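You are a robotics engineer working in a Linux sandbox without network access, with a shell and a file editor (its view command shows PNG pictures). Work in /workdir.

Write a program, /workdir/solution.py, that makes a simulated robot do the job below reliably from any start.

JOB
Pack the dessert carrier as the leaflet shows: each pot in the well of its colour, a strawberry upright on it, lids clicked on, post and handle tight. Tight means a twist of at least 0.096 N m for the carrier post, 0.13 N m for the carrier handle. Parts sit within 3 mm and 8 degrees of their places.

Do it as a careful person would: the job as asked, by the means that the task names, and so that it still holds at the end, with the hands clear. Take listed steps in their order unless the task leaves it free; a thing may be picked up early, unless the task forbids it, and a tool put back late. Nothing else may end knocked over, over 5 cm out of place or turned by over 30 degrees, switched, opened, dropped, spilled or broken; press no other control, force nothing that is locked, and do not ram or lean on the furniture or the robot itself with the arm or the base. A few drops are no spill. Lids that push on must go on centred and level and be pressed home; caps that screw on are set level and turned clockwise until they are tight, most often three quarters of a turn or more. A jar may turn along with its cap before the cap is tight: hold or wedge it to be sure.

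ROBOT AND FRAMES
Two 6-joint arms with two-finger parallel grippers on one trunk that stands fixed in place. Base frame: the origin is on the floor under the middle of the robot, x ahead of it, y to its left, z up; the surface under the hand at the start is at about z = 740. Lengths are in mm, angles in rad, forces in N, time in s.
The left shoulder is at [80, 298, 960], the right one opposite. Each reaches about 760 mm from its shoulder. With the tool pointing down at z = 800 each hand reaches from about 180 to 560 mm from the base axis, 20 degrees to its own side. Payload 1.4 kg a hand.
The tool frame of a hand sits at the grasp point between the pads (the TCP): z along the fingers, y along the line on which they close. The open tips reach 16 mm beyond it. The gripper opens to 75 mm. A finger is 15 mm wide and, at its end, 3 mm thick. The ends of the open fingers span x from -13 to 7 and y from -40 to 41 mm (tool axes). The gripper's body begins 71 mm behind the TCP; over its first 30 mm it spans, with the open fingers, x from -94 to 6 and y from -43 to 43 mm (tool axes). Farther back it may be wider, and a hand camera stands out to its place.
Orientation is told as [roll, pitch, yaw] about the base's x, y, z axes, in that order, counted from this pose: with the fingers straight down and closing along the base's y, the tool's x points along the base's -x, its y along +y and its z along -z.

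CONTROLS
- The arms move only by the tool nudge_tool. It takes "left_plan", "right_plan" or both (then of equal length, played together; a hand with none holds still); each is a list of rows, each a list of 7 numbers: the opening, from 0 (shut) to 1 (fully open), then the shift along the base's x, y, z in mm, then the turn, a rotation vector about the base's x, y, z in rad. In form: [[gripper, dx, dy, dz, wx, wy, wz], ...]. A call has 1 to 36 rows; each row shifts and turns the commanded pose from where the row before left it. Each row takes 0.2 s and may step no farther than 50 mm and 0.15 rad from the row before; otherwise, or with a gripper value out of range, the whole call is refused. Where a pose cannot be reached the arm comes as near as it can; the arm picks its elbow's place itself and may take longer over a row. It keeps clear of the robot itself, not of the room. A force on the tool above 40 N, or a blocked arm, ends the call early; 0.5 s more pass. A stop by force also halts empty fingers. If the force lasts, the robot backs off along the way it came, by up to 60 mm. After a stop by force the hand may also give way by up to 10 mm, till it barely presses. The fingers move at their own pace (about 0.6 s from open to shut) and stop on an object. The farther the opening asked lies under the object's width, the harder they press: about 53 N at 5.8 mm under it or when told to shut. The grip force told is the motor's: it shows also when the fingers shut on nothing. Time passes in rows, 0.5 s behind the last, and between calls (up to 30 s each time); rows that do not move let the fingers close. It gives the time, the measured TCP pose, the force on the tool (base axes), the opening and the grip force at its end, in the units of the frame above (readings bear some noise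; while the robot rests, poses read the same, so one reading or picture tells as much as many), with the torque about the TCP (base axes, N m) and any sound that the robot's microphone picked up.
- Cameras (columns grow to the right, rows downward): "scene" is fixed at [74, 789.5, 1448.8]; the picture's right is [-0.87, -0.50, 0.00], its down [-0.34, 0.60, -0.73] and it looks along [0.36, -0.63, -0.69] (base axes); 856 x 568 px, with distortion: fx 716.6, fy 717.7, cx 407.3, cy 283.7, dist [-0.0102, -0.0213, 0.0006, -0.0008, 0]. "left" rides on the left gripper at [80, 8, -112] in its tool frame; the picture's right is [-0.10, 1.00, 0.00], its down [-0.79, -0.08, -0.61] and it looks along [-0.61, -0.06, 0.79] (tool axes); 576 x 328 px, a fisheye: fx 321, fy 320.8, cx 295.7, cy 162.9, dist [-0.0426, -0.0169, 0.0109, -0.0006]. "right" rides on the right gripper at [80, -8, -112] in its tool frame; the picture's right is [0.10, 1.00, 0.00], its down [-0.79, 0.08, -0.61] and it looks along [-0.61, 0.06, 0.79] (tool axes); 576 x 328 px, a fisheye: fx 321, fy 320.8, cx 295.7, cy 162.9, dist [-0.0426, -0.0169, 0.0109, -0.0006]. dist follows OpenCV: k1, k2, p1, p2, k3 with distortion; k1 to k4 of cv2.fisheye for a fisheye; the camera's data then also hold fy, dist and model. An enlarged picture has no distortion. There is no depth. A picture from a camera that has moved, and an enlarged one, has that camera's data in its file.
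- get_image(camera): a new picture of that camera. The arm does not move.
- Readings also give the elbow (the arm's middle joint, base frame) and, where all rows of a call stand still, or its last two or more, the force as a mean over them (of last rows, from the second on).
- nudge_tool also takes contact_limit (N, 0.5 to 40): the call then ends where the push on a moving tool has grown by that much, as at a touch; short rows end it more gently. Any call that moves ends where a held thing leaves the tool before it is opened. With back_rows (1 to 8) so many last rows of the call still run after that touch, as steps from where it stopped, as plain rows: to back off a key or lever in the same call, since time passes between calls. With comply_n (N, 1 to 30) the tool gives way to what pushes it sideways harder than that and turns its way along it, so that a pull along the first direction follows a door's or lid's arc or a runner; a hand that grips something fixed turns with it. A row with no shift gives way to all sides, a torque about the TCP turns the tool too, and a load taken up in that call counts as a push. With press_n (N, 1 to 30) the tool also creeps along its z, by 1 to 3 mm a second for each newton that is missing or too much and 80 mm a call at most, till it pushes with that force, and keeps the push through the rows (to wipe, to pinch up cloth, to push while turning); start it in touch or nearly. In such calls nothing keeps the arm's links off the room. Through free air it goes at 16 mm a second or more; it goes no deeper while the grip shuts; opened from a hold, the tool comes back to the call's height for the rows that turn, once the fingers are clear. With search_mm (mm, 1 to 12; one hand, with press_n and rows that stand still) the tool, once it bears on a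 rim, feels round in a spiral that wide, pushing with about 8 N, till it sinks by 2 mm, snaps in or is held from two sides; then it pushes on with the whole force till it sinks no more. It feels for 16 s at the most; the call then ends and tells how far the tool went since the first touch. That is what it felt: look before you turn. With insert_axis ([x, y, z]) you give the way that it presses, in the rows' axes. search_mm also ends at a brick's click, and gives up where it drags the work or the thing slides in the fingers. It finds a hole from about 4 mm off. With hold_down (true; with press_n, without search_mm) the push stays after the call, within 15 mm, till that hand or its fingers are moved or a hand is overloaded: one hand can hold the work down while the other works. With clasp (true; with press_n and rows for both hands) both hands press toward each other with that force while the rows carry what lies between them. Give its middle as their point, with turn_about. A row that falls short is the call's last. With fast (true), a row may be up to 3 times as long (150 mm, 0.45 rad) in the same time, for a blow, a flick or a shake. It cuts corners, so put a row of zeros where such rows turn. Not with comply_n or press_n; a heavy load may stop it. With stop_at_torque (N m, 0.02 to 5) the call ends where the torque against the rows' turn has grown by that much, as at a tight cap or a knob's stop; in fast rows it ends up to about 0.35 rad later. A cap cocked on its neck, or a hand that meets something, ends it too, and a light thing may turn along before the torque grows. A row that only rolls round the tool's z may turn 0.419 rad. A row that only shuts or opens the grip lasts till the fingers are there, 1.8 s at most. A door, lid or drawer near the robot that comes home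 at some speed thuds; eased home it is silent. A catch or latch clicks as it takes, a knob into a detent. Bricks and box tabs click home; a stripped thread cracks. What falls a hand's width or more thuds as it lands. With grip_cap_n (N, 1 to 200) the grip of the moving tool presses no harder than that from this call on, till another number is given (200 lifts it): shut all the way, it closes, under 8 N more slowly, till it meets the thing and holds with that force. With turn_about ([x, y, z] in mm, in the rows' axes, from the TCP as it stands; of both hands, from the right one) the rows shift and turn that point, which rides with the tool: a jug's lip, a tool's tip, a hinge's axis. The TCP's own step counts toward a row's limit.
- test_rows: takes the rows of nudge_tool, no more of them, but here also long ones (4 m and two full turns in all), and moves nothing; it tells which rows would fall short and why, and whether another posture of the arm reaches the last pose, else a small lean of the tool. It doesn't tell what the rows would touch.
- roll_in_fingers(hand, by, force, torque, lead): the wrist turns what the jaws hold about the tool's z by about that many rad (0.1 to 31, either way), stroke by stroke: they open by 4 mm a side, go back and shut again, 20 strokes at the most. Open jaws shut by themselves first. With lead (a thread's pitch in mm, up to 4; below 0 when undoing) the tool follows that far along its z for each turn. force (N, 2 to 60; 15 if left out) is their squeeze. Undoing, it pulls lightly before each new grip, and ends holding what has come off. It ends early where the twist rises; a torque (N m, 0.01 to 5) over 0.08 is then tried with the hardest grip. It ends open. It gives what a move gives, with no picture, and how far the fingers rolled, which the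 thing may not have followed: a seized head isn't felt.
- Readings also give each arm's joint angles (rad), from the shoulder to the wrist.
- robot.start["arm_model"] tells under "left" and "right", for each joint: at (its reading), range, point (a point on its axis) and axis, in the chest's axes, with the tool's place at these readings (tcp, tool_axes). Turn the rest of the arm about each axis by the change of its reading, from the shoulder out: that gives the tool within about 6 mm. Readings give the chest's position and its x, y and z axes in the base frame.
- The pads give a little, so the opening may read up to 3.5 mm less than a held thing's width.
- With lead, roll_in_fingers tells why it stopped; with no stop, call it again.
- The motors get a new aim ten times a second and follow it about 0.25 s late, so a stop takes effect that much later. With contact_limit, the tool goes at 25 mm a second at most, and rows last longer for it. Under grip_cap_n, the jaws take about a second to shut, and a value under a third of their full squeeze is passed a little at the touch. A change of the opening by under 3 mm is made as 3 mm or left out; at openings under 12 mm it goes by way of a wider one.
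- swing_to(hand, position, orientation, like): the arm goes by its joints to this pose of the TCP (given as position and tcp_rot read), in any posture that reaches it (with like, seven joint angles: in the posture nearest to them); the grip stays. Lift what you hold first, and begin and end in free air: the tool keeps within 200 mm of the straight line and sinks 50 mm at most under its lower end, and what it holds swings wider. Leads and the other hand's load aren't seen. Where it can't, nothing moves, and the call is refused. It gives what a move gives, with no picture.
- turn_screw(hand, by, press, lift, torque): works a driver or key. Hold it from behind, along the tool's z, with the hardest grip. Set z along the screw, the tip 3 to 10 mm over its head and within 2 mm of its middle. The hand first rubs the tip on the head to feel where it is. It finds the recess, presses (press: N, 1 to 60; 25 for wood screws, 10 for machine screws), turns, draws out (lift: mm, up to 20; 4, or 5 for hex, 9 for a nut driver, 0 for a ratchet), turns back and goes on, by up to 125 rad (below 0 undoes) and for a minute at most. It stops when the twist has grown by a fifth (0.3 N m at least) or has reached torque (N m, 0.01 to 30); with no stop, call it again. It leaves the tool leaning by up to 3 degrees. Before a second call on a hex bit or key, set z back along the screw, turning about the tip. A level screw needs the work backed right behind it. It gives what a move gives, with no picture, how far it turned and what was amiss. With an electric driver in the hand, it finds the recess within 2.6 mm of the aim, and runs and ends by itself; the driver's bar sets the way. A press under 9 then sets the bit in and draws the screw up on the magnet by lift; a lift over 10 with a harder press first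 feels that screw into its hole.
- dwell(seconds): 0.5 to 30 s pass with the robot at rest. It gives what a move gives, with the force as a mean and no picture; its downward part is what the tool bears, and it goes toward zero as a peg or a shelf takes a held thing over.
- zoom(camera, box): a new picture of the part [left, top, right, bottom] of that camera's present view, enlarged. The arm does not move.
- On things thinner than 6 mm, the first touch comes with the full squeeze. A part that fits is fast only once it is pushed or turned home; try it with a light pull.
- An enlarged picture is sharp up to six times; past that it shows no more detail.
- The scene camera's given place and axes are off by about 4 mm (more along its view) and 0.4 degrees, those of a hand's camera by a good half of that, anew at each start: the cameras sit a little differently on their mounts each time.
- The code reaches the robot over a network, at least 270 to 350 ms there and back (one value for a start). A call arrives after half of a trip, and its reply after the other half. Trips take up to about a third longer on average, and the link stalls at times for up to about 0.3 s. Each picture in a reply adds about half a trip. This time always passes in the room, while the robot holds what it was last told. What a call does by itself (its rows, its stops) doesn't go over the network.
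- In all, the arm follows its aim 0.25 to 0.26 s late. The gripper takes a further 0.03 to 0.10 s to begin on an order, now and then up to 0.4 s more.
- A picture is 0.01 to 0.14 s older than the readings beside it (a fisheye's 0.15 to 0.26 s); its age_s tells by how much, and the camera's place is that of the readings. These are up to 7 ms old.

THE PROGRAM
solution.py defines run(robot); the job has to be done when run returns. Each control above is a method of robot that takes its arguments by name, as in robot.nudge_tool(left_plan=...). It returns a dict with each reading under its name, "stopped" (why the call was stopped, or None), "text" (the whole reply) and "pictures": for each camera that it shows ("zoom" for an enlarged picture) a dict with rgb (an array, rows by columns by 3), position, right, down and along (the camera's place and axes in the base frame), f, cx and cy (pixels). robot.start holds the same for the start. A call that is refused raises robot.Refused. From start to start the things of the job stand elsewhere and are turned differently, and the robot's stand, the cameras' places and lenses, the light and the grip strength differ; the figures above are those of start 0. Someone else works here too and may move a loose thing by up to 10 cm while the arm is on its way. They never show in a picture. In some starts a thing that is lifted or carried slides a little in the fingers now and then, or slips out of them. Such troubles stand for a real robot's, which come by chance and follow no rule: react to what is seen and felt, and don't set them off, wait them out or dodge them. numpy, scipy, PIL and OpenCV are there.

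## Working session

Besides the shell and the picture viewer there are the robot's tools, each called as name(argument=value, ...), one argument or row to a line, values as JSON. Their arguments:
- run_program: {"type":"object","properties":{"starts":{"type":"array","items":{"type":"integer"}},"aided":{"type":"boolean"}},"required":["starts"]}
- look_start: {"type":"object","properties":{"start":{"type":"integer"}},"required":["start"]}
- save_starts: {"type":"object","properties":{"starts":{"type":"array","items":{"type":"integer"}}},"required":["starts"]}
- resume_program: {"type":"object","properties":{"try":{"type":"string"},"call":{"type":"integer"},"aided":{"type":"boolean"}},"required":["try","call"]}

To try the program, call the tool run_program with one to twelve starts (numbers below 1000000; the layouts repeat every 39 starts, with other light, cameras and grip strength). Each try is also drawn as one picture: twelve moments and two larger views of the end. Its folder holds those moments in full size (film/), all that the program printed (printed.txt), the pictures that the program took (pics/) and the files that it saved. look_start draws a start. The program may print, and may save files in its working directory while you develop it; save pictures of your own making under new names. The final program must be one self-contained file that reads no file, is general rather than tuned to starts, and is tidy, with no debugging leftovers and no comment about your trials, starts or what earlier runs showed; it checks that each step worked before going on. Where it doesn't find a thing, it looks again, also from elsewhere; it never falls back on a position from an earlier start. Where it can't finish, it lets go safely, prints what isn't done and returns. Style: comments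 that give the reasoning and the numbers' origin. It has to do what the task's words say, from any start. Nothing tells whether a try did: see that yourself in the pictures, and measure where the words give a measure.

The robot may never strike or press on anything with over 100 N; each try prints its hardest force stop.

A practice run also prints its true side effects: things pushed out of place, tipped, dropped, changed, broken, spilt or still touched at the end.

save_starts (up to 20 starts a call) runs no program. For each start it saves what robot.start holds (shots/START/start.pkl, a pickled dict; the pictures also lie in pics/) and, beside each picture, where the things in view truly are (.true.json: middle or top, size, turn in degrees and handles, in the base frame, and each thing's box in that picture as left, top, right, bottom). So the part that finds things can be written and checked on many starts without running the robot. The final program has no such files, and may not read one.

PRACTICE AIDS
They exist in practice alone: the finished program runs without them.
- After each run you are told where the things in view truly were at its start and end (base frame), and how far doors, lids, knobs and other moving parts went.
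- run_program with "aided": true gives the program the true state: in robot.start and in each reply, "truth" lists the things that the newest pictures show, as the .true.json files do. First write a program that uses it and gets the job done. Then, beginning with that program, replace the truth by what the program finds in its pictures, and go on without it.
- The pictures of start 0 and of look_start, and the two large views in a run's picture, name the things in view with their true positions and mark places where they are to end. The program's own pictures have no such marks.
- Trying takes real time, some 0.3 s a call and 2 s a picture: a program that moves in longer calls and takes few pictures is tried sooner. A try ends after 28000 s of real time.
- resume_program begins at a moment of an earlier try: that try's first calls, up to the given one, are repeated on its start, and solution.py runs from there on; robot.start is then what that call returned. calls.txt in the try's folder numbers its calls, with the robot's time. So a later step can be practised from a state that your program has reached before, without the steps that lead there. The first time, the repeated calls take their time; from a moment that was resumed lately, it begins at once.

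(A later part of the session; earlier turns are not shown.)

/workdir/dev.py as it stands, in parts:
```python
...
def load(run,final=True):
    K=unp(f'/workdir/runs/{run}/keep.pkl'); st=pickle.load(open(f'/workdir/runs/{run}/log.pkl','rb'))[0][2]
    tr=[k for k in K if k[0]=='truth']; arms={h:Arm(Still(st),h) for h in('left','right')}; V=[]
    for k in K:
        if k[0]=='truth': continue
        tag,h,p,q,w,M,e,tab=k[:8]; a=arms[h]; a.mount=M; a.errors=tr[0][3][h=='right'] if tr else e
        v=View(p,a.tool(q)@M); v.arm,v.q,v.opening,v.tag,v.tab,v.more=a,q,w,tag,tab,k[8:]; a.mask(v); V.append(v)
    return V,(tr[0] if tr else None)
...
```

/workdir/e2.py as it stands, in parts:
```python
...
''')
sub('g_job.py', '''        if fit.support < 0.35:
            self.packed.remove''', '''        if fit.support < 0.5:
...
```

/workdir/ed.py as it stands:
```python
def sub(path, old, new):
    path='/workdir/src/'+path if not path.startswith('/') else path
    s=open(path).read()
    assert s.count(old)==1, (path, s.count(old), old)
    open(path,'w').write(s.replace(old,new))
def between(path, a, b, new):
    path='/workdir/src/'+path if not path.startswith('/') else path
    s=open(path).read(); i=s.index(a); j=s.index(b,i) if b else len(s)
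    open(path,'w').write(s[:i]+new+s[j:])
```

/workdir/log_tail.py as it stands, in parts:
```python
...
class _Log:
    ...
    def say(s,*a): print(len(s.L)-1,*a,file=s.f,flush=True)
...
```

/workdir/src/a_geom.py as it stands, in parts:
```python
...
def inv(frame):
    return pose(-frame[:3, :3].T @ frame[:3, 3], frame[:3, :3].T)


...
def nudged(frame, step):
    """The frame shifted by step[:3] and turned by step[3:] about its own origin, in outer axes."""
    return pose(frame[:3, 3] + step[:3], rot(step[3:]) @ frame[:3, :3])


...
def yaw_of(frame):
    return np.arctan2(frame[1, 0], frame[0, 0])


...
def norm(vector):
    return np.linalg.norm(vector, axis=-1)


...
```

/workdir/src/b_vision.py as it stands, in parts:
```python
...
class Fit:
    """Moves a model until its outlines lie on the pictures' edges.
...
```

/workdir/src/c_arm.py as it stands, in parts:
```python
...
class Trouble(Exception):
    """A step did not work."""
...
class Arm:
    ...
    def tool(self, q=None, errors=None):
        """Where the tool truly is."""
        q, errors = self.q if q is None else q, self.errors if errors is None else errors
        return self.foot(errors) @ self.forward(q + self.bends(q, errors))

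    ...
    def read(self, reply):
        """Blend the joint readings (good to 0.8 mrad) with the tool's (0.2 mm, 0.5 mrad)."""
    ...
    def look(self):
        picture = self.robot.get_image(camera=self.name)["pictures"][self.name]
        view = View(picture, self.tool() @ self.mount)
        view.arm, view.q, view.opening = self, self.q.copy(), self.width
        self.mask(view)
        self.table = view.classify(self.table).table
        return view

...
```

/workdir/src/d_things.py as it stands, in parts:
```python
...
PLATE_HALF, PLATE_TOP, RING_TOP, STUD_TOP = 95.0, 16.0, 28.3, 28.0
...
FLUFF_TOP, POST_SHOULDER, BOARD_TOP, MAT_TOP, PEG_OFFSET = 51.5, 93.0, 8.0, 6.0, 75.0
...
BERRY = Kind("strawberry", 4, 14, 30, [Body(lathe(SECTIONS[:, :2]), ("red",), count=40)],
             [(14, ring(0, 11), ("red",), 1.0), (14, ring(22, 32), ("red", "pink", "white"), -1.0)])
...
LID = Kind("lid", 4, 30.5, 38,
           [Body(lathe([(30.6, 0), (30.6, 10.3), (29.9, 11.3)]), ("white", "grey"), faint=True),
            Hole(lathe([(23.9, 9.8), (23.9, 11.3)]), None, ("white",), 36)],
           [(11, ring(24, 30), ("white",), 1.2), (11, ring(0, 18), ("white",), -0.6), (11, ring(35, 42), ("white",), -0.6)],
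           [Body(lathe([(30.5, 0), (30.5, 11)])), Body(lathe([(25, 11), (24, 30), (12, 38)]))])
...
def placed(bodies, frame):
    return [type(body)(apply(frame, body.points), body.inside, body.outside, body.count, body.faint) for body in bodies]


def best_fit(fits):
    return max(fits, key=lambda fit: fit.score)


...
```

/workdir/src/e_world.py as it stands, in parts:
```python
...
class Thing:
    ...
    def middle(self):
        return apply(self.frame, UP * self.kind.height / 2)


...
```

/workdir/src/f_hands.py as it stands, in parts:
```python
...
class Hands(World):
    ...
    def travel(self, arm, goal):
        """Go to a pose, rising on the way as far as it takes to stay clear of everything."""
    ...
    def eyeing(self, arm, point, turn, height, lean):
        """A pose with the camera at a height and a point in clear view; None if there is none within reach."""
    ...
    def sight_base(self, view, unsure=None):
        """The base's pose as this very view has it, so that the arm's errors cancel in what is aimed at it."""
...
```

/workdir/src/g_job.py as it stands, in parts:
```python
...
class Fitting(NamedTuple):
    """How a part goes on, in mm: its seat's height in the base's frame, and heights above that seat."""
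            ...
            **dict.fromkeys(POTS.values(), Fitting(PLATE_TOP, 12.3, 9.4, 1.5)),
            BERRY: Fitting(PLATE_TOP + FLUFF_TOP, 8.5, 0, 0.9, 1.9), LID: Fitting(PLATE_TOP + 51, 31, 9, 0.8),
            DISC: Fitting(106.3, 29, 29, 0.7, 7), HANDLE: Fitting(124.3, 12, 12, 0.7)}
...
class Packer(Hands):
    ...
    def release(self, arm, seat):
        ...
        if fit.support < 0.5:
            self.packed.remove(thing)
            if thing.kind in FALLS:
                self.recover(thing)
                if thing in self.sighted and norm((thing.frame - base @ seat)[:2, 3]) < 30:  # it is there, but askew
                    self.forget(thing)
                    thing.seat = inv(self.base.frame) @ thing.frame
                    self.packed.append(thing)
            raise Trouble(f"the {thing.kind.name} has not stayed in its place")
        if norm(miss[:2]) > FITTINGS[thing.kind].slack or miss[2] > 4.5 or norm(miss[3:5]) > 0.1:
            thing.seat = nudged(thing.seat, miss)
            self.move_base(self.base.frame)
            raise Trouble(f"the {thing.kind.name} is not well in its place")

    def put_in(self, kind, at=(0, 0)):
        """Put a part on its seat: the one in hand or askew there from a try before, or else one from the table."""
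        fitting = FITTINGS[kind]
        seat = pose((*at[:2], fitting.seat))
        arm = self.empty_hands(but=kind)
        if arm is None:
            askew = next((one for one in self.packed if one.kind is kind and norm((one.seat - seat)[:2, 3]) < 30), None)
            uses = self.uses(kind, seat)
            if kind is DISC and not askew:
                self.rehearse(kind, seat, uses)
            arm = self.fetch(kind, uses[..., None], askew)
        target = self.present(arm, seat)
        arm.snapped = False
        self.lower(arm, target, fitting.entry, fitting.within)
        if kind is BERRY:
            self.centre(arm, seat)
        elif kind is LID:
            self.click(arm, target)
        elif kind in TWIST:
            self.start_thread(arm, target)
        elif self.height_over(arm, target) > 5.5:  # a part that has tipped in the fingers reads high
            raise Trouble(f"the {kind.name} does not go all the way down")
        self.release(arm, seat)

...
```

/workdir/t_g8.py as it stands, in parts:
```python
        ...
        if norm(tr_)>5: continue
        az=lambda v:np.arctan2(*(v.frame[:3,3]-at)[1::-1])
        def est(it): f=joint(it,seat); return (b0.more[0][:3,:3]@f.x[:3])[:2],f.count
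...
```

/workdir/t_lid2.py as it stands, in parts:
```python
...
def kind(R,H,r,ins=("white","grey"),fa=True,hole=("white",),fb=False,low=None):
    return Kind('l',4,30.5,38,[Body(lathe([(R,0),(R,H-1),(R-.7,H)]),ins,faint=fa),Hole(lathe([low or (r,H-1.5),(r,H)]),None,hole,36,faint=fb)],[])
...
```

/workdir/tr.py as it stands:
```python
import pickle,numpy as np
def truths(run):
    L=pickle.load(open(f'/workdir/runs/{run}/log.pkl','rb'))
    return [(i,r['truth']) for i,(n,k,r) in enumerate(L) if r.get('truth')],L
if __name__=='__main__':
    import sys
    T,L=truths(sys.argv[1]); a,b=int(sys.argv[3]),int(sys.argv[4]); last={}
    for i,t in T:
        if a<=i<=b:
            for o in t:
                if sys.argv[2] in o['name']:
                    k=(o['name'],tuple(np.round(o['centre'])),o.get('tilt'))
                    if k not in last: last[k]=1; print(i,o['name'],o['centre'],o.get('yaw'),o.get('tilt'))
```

```bash
cd /workdir && sed -n '1,/^class Body/p' src/b_vision.py; sed -n '/def look/,/^    def [a-k,m-z]/p' src/c_arm.py | head -40
```

```text
# -------------------------------------------------------------------- colour

# Colours relative to the table top's, which cancels each camera's cast and exposure:
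# (log R/G, log B/G, least and greatest log brightness, spread of the first two).
PALETTE = {
    "table": [(0.0, 0.0, -0.55, 0.2, 0.035)],
    "white": [(0.19, -0.15, -0.15, 0.5, 0.04)],
    "black": [(0.18, -0.11, -2.2, -0.75, 0.06)],
    "grey": [(0.15, -0.07, -0.75, -0.35, 0.04)],
    "yellow": [(0.24, -0.72, -0.55, 0.25, 0.06), (0.22, -0.52, -0.35, 0.25, 0.055)],
    "pink": [(0.48, -0.04, -0.4, 0.3, 0.05), (0.60, 0.0, -0.5, 0.1, 0.05), (0.38, -0.04, -0.3, 0.25, 0.04)],
    "purple": [(0.28, 0.18, -0.55, 0.1, 0.06), (0.42, 0.38, -0.8, -0.1, 0.07)],
    "brown": [(0.36, -0.23, -0.75, -0.2, 0.06), (0.56, -0.36, -1.3, -0.45, 0.07)],
    "red": [(1.2, -0.12, -1.6, -0.6, 0.17)],
    "blue": [(-0.48, 0.29, -0.9, -0.1, 0.09)],
    "wood": [(0.34, -0.48, -0.4, 0.15, 0.04)],
    "green": [(-0.06, -0.29, -0.4, 0.15, 0.045)],
    "floor": [(0.68, -0.38, -0.45, 0.1, 0.06)],
}
FLAVOURS = ("yellow", "pink", "purple", "brown")
DARK = 8.0  # added before taking logarithms, so that the grain in dark pixels stays small


def log_colour(rgb, table):
    level = np.log(rgb + DARK) - np.log(table + DARK)
    return np.stack([level[..., 0] - level[..., 1], level[..., 2] - level[..., 1], level.mean(-1)])


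class View:
    """A picture with its lens, its colour classes and the camera's pose (x right, y down, z along)."""

    def __init__(self, picture, frame):
        self.picture, self.frame = picture, frame
        self.rgb = picture["rgb"]
        self.height, self.width = self.rgb.shape[:2]
        self.hidden = np.zeros((self.height, self.width), np.uint8)
        self.classes, self.table = {}, None

    def pixels(self, points):
        """Where points, given in the camera's frame, appear."""
        lens, (x, y, z) = self.picture, np.moveaxis(points, -1, 0)
        k = lens.get("dist")
        if lens.get("model") == "fisheye":
            radius = np.maximum(np.hypot(x, y), 1e-9)
            angle = np.minimum(np.arctan2(radius, z), 1.5)
            scale = angle * np.polyval([k[3], k[2], k[1], k[0], 1], angle ** 2) / radius
            u, v = x * scale, y * scale
        else:
            u, v = x / np.maximum(z, 1), y / np.maximum(z, 1)
            if k is not None:
                r2 = np.minimum(u * u + v * v, 1.5)
                scale = np.polyval([k[4], k[1], k[0], 1], r2)
                u, v = (u * scale + 2 * k[2] * u * v + k[3] * (r2 + 2 * u * u),
                        v * scale + 2 * k[3] * u * v + k[2] * (r2 + 2 * v * v))
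        return np.stack([lens["cx"] + lens["f"] * u, lens["cy"] + lens.get("fy", lens["f"]) * v], -1)

    def project(self, points):
        return self.pixels(apply(inv(self.frame), points))

    def visible(self, uv):
        u, v = np.moveaxis(np.rint(uv).astype(int), -1, 0)
        inside = (u >= 2) & (v >= 2) & (u < self.width - 2) & (v < self.height - 2)
        return inside & (self.hidden[v.clip(0, self.height - 1), u.clip(0, self.width - 1)] == 0)

    def colours(self, uv):
        return np.stack([map_coordinates(self.rgb[..., c], [uv[..., 1], uv[..., 0]], float, 1, "nearest")
                         for c in range(3)], -1)

    def classify(self, table=None):
        """Find the table's colour (near an earlier one, if given) and share each pixel among the classes."""
        smooth = cv2.GaussianBlur(self.rgb.astype(np.float32), (0, 0), 0.6)
        few = smooth[::3, ::3][self.hidden[::3, ::3] == 0]
        if table is None:  # the table is the commonest colour that is bluer than it is red
            blue = few[(few[:, 2] > 1.06 * few[:, 0]) & (few[:, 2] < 1.8 * few[:, 0]) & (few[:, 1] > few[:, 0])
                       & (few[:, 1] > 60)]
            table = np.median(blue if len(blue) > 50 else few, axis=0)
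        for spread in (0.08, 0.05):
            u, v, level = log_colour(few, table)
            same = few[(np.hypot(u, v) < spread) & (abs(level) < 0.5)]
            if len(same) > 400:
                same = same[same[:, 1] >= np.percentile(same[:, 1], 25)]  # without the shadows
                table = np.median(same, axis=0)
        self.table, colour = table, log_colour(smooth, table).astype(np.float32)
        scores = {}
        for name, kinds in PALETTE.items():
            best = np.full(self.hidden.shape, 1e3, np.float32)
            for u, v, low, high, spread in kinds:
                shades = [(u, v, low, high)]
                for level in np.arange(high, low, -0.1):  # bright shades are clipped in overexposed pictures
                    rgb = (table + DARK) * np.exp(np.array([u, 0, v]) - (u + v) / 3 + level) - DARK
                    if rgb.max() > 255 and (rgb.min() < 215 or name in ("table", "white")):
                        clipped = log_colour(np.minimum(rgb, 255), table)
                        shades.append((*clipped, clipped[2]))
                for a, b, low, high in np.float32(shades):
                    hue = ((colour[0] - a) ** 2 + (colour[1] - b) ** 2) / np.float32(spread ** 2)
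                    best = np.minimum(best, hue + 100 * (colour[2] - colour[2].clip(low, high)) ** 2)
            scores[name] = 1 / (1 + best / 4) ** 4
        total = sum(scores.values()) + 1e-4
        self.classes = {name: (255 * score / total).astype(np.uint8) for name, score in scores.items()}
        return self

    def share(self, names, uv):
        """How far the colour at some pixels is one of the named ones, from 0 to 1."""
        image, maps = sum(self.classes[name] for name in names), uv.reshape(-1, *uv.shape[-2:]).astype(np.float32)
        return cv2.remap(image, maps, None, cv2.INTER_LINEAR).reshape(uv.shape[:-1]) / np.float32(255)


# ------------------------------------------------------------------ outlines

RING = np.linspace(0, 2 * np.pi, 72, endpoint=False)


def lathe(profile, at=(0, 0, 0)):
    """Points on the circles (radius, height) of a turned shape."""
    return np.vstack([np.c_[r * np.cos(RING), r * np.sin(RING), np.full(len(RING), z)] for r, z in profile]) + at


def rounded_box(half, radius, at):
    arc = np.linspace(0, np.pi / 2, 4)
    corner = np.array([[np.cos(a) * np.cos(b), np.cos(a) * np.sin(b), np.sin(a)] for a in arc for b in arc])
    corner = corner * radius + np.array(half) - radius
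    return np.vstack([corner * sign for sign in itertools.product((1, -1), repeat=3)]) + at


def seen_from(eye, points, target):
    """Pinhole picture of points from eye, looking at target; its axes are right-handed like a camera's."""
    along = (target - eye) / norm(target - eye)
    right = np.cross([0.31, 0.9, 0.13], along)
    right /= norm(right)
    rays = points - eye
    flat = np.c_[rays @ right, rays @ np.cross(along, right)]
    return (1000 * flat / np.maximum(rays @ along, 1)[:, None]).astype(np.float32)


def within(polygon, points, margin=0.0):
    """Which points lie inside a convex polygon, or less than margin outside it."""
    hull = cv2.convexHull(polygon)[:, 0]
    edge = np.roll(hull, -1, axis=0) - hull
    normal = np.c_[edge[:, 1], -edge[:, 0]] / np.maximum(norm(edge), 1e-9)[:, None]
    return ((points @ normal.T - (hull * normal).sum(1)) < margin).all(1)


class Body:
    def look(self):
        picture = self.robot.get_image(camera=self.name)["pictures"][self.name]
        view = View(picture, self.tool() @ self.mount)
        view.arm, view.q, view.opening = self, self.q.copy(), self.width
        self.mask(view)
        self.table = view.classify(self.table).table
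        return view

    def mask(self, view):
```

```bash
cd /workdir && sed -i 's/        az=lambda v:/        [v.classes or v.classify(v.tab) for v in items[:6]]; items=items[:6]\n        az=lambda v:/' t_g8.py && (timeout 560 python3 t_g8.py a runs/048_start{313,315,316,324} runs/039_start{281,283,288} > /tmp/g8a.txt 2>&1 &) ; timeout 560 python3 t_g8.py b runs/048_start{326,329,330,337} runs/039_start{292,293,294} > /tmp/g8b.txt 2>&1; while pgrep -f "t_g8.py a" >/dev/null; do sleep 2; done; cat /tmp/g8a.txt /tmp/g8b.txt | cut -c1-130; python3 -c "
import pickle,numpy as np
R=np.array(pickle.load(open('/tmp/g8_a.pkl','rb'))+pickle.load(open('/tmp/g8_b.pkl','rb')))
for k in (1,2,3): d=R[:,k]-R[:,0]; print(k,np.isfinite(d[:,0]).sum(),np.nanmean(d,0),np.nanstd(d,0))
d=R[:,1]-R[:,3]; print(np.nanmean(d,0),np.nanstd(d,0))"
```

```text
313 362 4 true [-0.29 -1.38] one [ 0.1  -0.96] two [ 0.   -1.04] 78 all [ 0.07 -0.92] 107
313 393 3 true [-1.41  0.07] one [-0.23  0.16] two [-1.03 -0.04] 72 all [-1.15 -0.1 ] 107
313 423 1 true [-1.34 -0.44] one [-0.55 -0.71] two [nan nan] 0 all [nan nan] 0
313 454 1 true [0. 0.] one [-0.7   0.45] two [nan nan] 0 all [nan nan] 0
315 365 5 true [-0.03 -1.  ] one [ 0.52 -0.19] two [ 0.41 -0.27] 76 all [ 0.31 -0.17] 118
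315 422 4 true [-1.37  0.37] one [-0.85 -0.28] two [-1.1  -0.38] 72 all [-1.26 -0.32] 141
315 451 3 true [0.08 1.41] one [0.   0.46] two [0.01 0.38] 72 all [-0.11  0.38] 90
315 490 1 true [-0.14  0.99] one [-0.19  1.14] two [nan nan] 0 all [nan nan] 0
316 634 4 true [-2.15  0.61] one [-1.78  0.63] two [-2.36  0.43] 64 all [-2.21  0.38] 134
316 689 4 true [-0.69  0.72] one [0.12 0.16] two [-0.12  0.09] 77 all [-0.14  0.19] 140
316 718 1 true [1.25 0.67] one [1.28 0.49] two [nan nan] 0 all [nan nan] 0
316 773 1 true [-0.46  0.89] one [ 0.54 -0.96] two [nan nan] 0 all [nan nan] 0
324 403 5 true [-1.21 -0.73] one [ 0.56 -0.86] two [ 0.25 -0.79] 78 all [ 0.07 -0.68] 153
324 441 3 true [-2.21  0.35] one [-1.91  0.25] two [-2.34  0.22] 77 all [-2.44  0.19] 116
324 495 1 true [-0.9  -0.43] one [ 0.22 -0.72] two [nan nan] 0 all [nan nan] 0
324 567 2 true [ 0.59 -2.16] one [ 0.61 -2.7 ] two [-0.18 -2.98] 67 all [nan nan] 0
324 627 1 true [0. 0.] one [-0.02 -0.52] two [nan nan] 0 all [nan nan] 0
281 340 4 true [-0.99 -0.15] one [-0.49 -0.37] two [nan nan] 0 all [-0.9  -0.17] 94
281 384 3 true [ 0. -1.] one [-0.62 -0.81] two [-0.63 -0.89] 74 all [-0.55 -0.82] 112
281 403 2 true [-0.49  0.87] one [-0.75 -0.19] two [-0.97 -0.33] 50 all [nan nan] 0
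281 432 1 true [-2.04 -0.92] one [-1.35 -0.79] two [nan nan] 0 all [nan nan] 0
283 389 5 true [-0.99 -0.12] one [-0.58  0.28] two [-0.46  0.19] 74 all [-0.21  0.14] 136
283 437 3 true [-0.79 -0.61] one [-0.63 -0.55] two [-0.76 -0.49] 78 all [-0.82 -0.56] 107
283 473 1 true [0. 0.] one [-0.27 -0.31] two [nan nan] 0 all [nan nan] 0
283 504 2 true [0. 0.] one [ 0.3  -0.51] two [nan nan] 0 all [nan nan] 0
288 337 4 true [0.92 0.39] one [1.41 0.97] two [0.9  1.05] 71 all [0.89 0.98] 131
288 372 2 true [4.22 0.4 ] one [0.52 2.18] two [4.19 0.37] 54 all [nan nan] 0
288 445 2 true [-1.61 -1.56] one [ 0.03 -1.05] two [-0.01 -0.93] 62 all [nan nan] 0
288 479 2 true [-0.62 -0.78] one [ 0.11 -0.56] two [nan nan] 0 all [nan nan] 0
288 551 1 true [-0.74 -0.67] one [-0.46 -0.41] two [nan nan] 0 all [nan nan] 0
326 347 5 true [-1.22 -0.72] one [0.01 0.33] two [-0.16  0.23] 77 all [-0.06  0.2 ] 152
326 378 5 true [1.32 0.52] one [ 0.69 -0.29] two [ 0.83 -0.3 ] 75 all [ 0.84 -0.33] 169
326 407 4 true [-1.21 -0.73] one [-0.53 -0.98] two [-1.02 -1.09] 52 all [-1.24 -1.11] 98
326 443 1 true [-0.47  1.33] one [-0.07 -0.59] two [nan nan] 0 all [nan nan] 0
329 523 5 true [-1.33 -0.49] one [-0.25 -0.53] two [-0.53 -0.84] 79 all [-0.59 -0.76] 150
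329 551 5 true [-0.92  0.39] one [-0.    0.54] two [-0.18  0.63] 59 all [-0.4   0.57] 170
329 592 3 true [0. 0.] one [ 0.24 -0.12] two [-0.04 -0.22] 52 all [-0.29 -0.23] 67
329 621 1 true [-0.28 -0.96] one [ 0.4  -0.38] two [nan nan] 0 all [nan nan] 0
330 347 2 true [-2.69  1.66] one [-1.78  1.47] two [-1.75  1.53] 78 all [nan nan] 0
330 412 5 true [0. 0.] one [ 0.29 -0.04] two [-0.01 -0.16] 62 all [-0.5   0.03] 131
330 445 5 true [0. 0.] one [0.93 0.46] two [0.59 0.37] 71 all [0.45 0.48] 140
330 482 4 true [-0.93  1.07] one [-0.34  0.73] two [-0.58  0.75] 48 all [-0.62  0.76] 62
330 531 1 true [3.16 0.17] one [ 1.03 -1.18] two [nan nan] 0 all [nan nan] 0
337 660 5 true [-0.42  1.35] one [0.   0.99] two [-0.05  1.04] 59 all [-0.27  1.04] 127
337 693 3 true [-0.61 -0.79] one [-0.39  0.23] two [-0.62 -0.18] 71 all [-0.76 -0.11] 105
337 736 2 true [-2.5  -1.32] one [-1.15 -1.82] two [nan nan] 0 all [nan nan] 0
337 804 3 true [-0.98 -0.22] one [0.03 0.1 ] two [ 0.05 -0.23] 65 all [-0.14 -0.22] 94
337 835 1 true [0. 0.] one [0.3  0.03] two [nan nan] 0 all [nan nan] 0
292 325 2 true [-0.17  1.4 ] one [0.18 1.32] two [nan nan] 0 all [nan nan] 0
292 370 2 true [-0.99  0.15] one [0.43 0.29] two [0.02 0.05] 67 all [nan nan] 0
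292 399 1 true [-0.77  1.19] one [0.1 0.3] two [nan nan] 0 all [nan nan] 0
293 356 6 true [0. 0.] one [0.1  0.38] two [-0.21  0.29] 75 all [-0.23  0.36] 229
293 393 3 true [-1.94  0.49] one [-0.62 -0.17] two [-0.71 -0.2 ] 49 all [-0.91 -0.26] 79
293 422 1 true [-0.99  0.12] one [-1.06  0.17] two [nan nan] 0 all [nan nan] 0
293 456 1 true [-0.99  0.12] one [ 0.22 -0.64] two [nan nan] 0 all [nan nan] 0
294 354 2 true [-0.99  0.15] one [-0.16  1.04] two [-0.16  1.04] 36 all [nan nan] 0
294 386 3 true [0. 0.] one [0.16 0.14] two [-0.22 -0.  ] 59 all [-0.21  0.09] 95
294 419 4 true [-0.74 -0.68] one [ 0.44 -0.01] two [ 0.1  -0.05] 69 all [-0.28 -0.17] 140
294 448 1 true [-1.18  0.78] one [0.18 0.18] two [nan nan] 0 all [nan nan] 0
1 59 [ 0.43369199 -0.08624835] [0.84498158 0.65372931]
2 36 [ 0.34047438 -0.04253411] [0.57835335 0.53175325]
3 30 [ 0.21506993 -0.0085764 ] [0.48424273 0.4828897 ]
[0.33426296 0.0598857 ] [0.27119393 0.12727324]
```

```bash
cd /workdir && cat > e4.py <<'EOF'
exec(open('ed.py').read())
sub('g_job.py', '''BERRY: Fitting(PLATE_TOP + FLUFF_TOP, 8.5, 0, 0.9, 1.9), LID:''', '''BERRY: Fitting(PLATE_TOP + FLUFF_TOP - 0.5, 9, 0, 0.9, 2.0), LID:''')
sub('g_job.py', '''            raise Trouble(f"the {thing.kind.name} has not stayed in its place")
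''', '''            raise Trouble(f"the {thing.kind.name} has not stayed in its place")
        if thing.kind is BERRY and norm(miss[3:5]) < 0.1:
            miss = self.second_look(arm, thing, view)
''')
sub('g_job.py', '''    def put_in(self, kind, at=(0, 0)):''', '''    def second_look(self, arm, berry, first):
        """How far a berry is from its seat, by one more view: in a single one, its lopsided outline can mislead by 3 mm."""
        sights = [(first, berry.frame)]
        goals = [goal for turn in np.arange(-1.5, 1.6, 0.5) if (goal := self.eyeing(arm, berry.middle(), turn, 985, 0.3)) is not None]
        if goals:
            self.travel(arm, max(goals, key=lambda goal: abs(np.sin(yaw_of(goal) - yaw_of(arm.tool())))))
            view = arm.look()
            sights.append((view, self.sight_base(view, berry) @ berry.seat))
        hiding = [placed(self.screens(view, berry.middle(), BERRY.radius, [berry, self.base]), inv(seat)) for view, seat in sights]
        fit = best_fit(Fit(lambda x: [(view, inv(view.frame) @ nudged(seat, x), bodies, screens)
                                      for (view, seat), screens in zip(sights, hiding)], [3, 3, 0.4, 0.01, 0.01, 0.15], (8, 4, 2.5, 2))
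                       for bodies in BERRY.looks)
        say("SECOND", len(goals), round(fit.support, 2), fit.count, self.base.frame[:3, :3].T @ fit.x[:3], fit.x[:3], yaw_of(arm.tool()) - yaw_of(first.arm.tool(first.q)))  # DEV
        return np.r_[fit.x[:3] @ self.base.frame[:3, :3], 0, 0, 0]

    def put_in(self, kind, at=(0, 0)):''')
EOF
python3 e4.py; grep -n "def nudged" -A8 src/a_geom.py; grep -n "def gap" -A6 src/a_geom.py; grep -n "def yaw_of" -A4 src/a_geom.py; cat modes.py ex12.py | head -70; ls runs/048_start330/ck_* runs/048_start319/ck_* runs/048_start323/ck_*
```

```text
42:def nudged(frame, step):
43-    """The frame shifted by step[:3] and turned by step[3:] about its own origin, in outer axes."""
44-    return pose(frame[:3, 3] + step[:3], rot(step[3:]) @ frame[:3, :3])
45-
46-
47-def shifted(frame, shift):
48-    return pose(frame[:3, 3] + shift, frame[:3, :3])
49-
50-
51:def gap(frame, origin):
52-    """The step that takes origin to frame."""
53-    return np.r_[frame[:3, 3] - origin[:3, 3], rotvec(frame[:3, :3] @ origin[:3, :3].T)]
54-
55-
56-def upright(x, y, z=TABLE, yaw=0.0):
57-    return pose((x, y, z), rot(yaw * UP))
60:def yaw_of(frame):
61-    return np.arctan2(frame[1, 0], frame[0, 0])
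62-
63-
64-def hand_axes(yaw, lean=0.0):
import dv,sys
M=eval(sys.argv[1]); T=int(sys.argv[2]) if len(sys.argv)>2 else 2; R=sys.argv[3] if len(sys.argv)>3 else ''
open('/workdir/ex12.py','w').write(f'''

TRIES={T}; RESUME='/workdir/runs/{R}'
MODES={[(dv.start(s)['right_position']+dv.start(s)['left_position'],m) for s,m in M.items()]!r}
def dev_steps(W,S):
    p=np.r_[W.robot.start.get('right_position',[0]*3),W.robot.start.get('left_position',[0]*3)]; mode=next((m for q,m in MODES if norm(p-q)<8),'all')
    if hasattr(W,'dev_last'): S=S[[n for n,_ in S].index(W.dev_last)+1:]; mode=MODES[0][1] if MODES else 'all'
    if mode=='tip':
        def tip():
            t=min(W.loose(BERRY),key=lambda t:norm(t.frame[:2,3]-(299,314))); a=W.arms[0]; W.use(a); a.opening=39
            for yaw in YAWS[::4]:
                for lean in (0.26,-0.3):
                    g=W.hovering(a,t.frame@grasp(GRIPS[BERRY],yaw,lean))
                    if W.roomy(a,g,15): W.travel(a,g); keep('tip',a.look(),t.frame)
        return [S[0],('tip',tip)]
    if mode=='grip':
        def around_it(kind):
            t=min(W.loose(kind),key=lambda t:abs(norm(t.frame[:2,3]-W.arms[int(t.frame[1,3]<0)].root[:2])-370)); a=W.arms[int(t.frame[1,3]<0)]
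            sh=grasps(GRIPS[kind],YAWS); c=W.rate_pick(a,t,t.frame@sh)+LEAN_COSTS[:,None]; g=sh[np.unravel_index(c.argmin(),c.shape)]
            GRIPS[kind]=GRIPS[kind]._replace(force=1); W.take(a,t,g); a.held=None; return a,a.width
        def row(a,w,n=1,**k):
            for j in range(1):
                r=W.robot.nudge_tool(**{{a.name+'_plan':[[w/75,0,0,.1*(-1)**i,0,0,0] for i in range(2*n)] if n else [[w/75,0,0,0,0,0,0]]}},**k); a.read(r)
            return f"{{a.width}}/{{a.squeeze}}"
        def wait(a): a.read(W.robot.dwell(seconds=.5)); return f"{{a.width}}/{{a.squeeze}}"
        def done(a,kind): a.grip(GRIPS[kind].opening); W.move(a,backed(a.tool(),60),16)
        def pos():
            a,w=around_it(BERRY); say('EXP pos',w); o=w+.6
            for rep in range(22):
                row(a,o+5,0,grip_cap_n=200); r=row(a,o,0); f=a.squeeze; say('E pos',round(o,1),r,row(a,o,1) if f>1.2 else '')
                o+=np.clip((f-2.4)/2.3,-.6,.6)
            done(a,BERRY)
        def cap(kind,c,n):
            a,w=around_it(kind); say('EXP cap',kind.name,w)
            for rep in range(n):
                row(a,w+9+rep%5*.7,0,grip_cap_n=200); say('E cap',kind.name[:3],c,row(a,0,0,grip_cap_n=c),row(a,0,1))
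            done(a,kind)
        return [S[0],('e1',pos),('e2',lambda:cap(BERRY,1,20)),('e3',lambda:cap(LID,2,8)),S[-1]]
    if mode[:4]=='drop':
        rng=np.random.default_rng(int(abs(p).sum()*10)); P=list(POTS.values()); rng.shuffle(P); D=[]
        def drop(kind,onbase):
            a=W.fetch(kind); t=a.held; g=raised(a.tool(),40)
            if onbase: g=g.copy(); g[:3,3]=W.base.frame[:3,3]+[*rng.uniform(-60,60,2),g[2,3]-TABLE+25]; g=W.put_poses(t,upright(*g[:2,3],TABLE+100)); g=g[a.room(a.solve(g)).argmax()]
            g=nudged(g,np.r_[0,0,0,rng.uniform(.25,.5)*heading(rng.uniform(0,7))])
            if a.room(a.solve(g))<0: g=raised(a.tool(),40)
            W.travel(a,g); a.held=None; a.opening=OPEN; to=(W.base.frame[:3,3]-g[:3,3])*[1,1,0]; to=to/norm(to)*50
            a.glide(a.line(a.tool(),shifted(a.tool(),to+UP*10))) or a.grip(OPEN); D.append(kind); W.move(a,a.above(a.tool(),960),30)
        def views():
            W.robot.dwell(seconds=10); T={{}}
            for a in W.arms:
                for pl in LOOKOUTS:
                    keep('again',*W.scan(a,[pl]))
                    for t in LOG.L[-1][2].get('truth') or []: T[(t['name'],tuple(t['centre']))]=t
            W.dev_truth=list(T.values())
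        def close():
            for t in W.dev_truth:
                if t.get('tilt',0)>5 and 'handle' not in t['name']:
                    c=np.array(t['centre']); a=min(W.arms,key=lambda a:norm(a.root[:2]-c[:2])); W.use(a); say('FALLEN',t['name'],t['centre'],t['tilt'],t['yaw'])
                    for turn in(-1.2,0,1.2):
                        g=W.eyeing(a,c,turn,1010,0.3)
                        if g is not None: W.travel(a,g); keep('close '+t['name'],a.look(),t)
        kinds=[POST,PACK,P[0],P[1],BERRY,BERRY,LID,LID]; on=rng.permutation(8)<2
        if mode=='drop1': on[:]=0; on[0]=1
        def safe(f,*a):
            def g():
                try: f(*a)
                except Trouble as e: say('TROUBLE',e); [setattr(a,'held',None) for a in W.arms]
            return g
runs/048_start319/ck_1044.pkl
runs/048_start319/ck_208.pkl
runs/048_start319/ck_48.pkl
runs/048_start319/ck_66.pkl
runs/048_start319/ck_88.pkl
runs/048_start323/ck_1271.pkl
runs/048_start323/ck_205.pkl
runs/048_start323/ck_226.pkl
runs/048_start323/ck_246.pkl
runs/048_start323/ck_266.pkl
runs/048_start323/ck_334.pkl
runs/048_start323/ck_354.pkl
runs/048_start323/ck_387.pkl
runs/048_start323/ck_432.pkl
runs/048_start323/ck_48.pkl
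runs/048_start323/ck_619.pkl
runs/048_start323/ck_62.pkl
runs/048_start323/ck_85.pkl
runs/048_start330/ck_1025.pkl
runs/048_start330/ck_1026.pkl
runs/048_start330/ck_213.pkl
runs/048_start330/ck_233.pkl
runs/048_start330/ck_255.pkl
runs/048_start330/ck_275.pkl
runs/048_start330/ck_296.pkl
runs/048_start330/ck_317.pkl
runs/048_start330/ck_412.pkl
runs/048_start330/ck_445.pkl
runs/048_start330/ck_48.pkl
runs/048_start330/ck_482.pkl
runs/048_start330/ck_531.pkl
runs/048_start330/ck_568.pkl
runs/048_start330/ck_605.pkl
runs/048_start330/ck_62.pkl
runs/048_start330/ck_638.pkl
runs/048_start330/ck_668.pkl
runs/048_start330/ck_712.pkl
runs/048_start330/ck_769.pkl
runs/048_start330/ck_86.pkl
```

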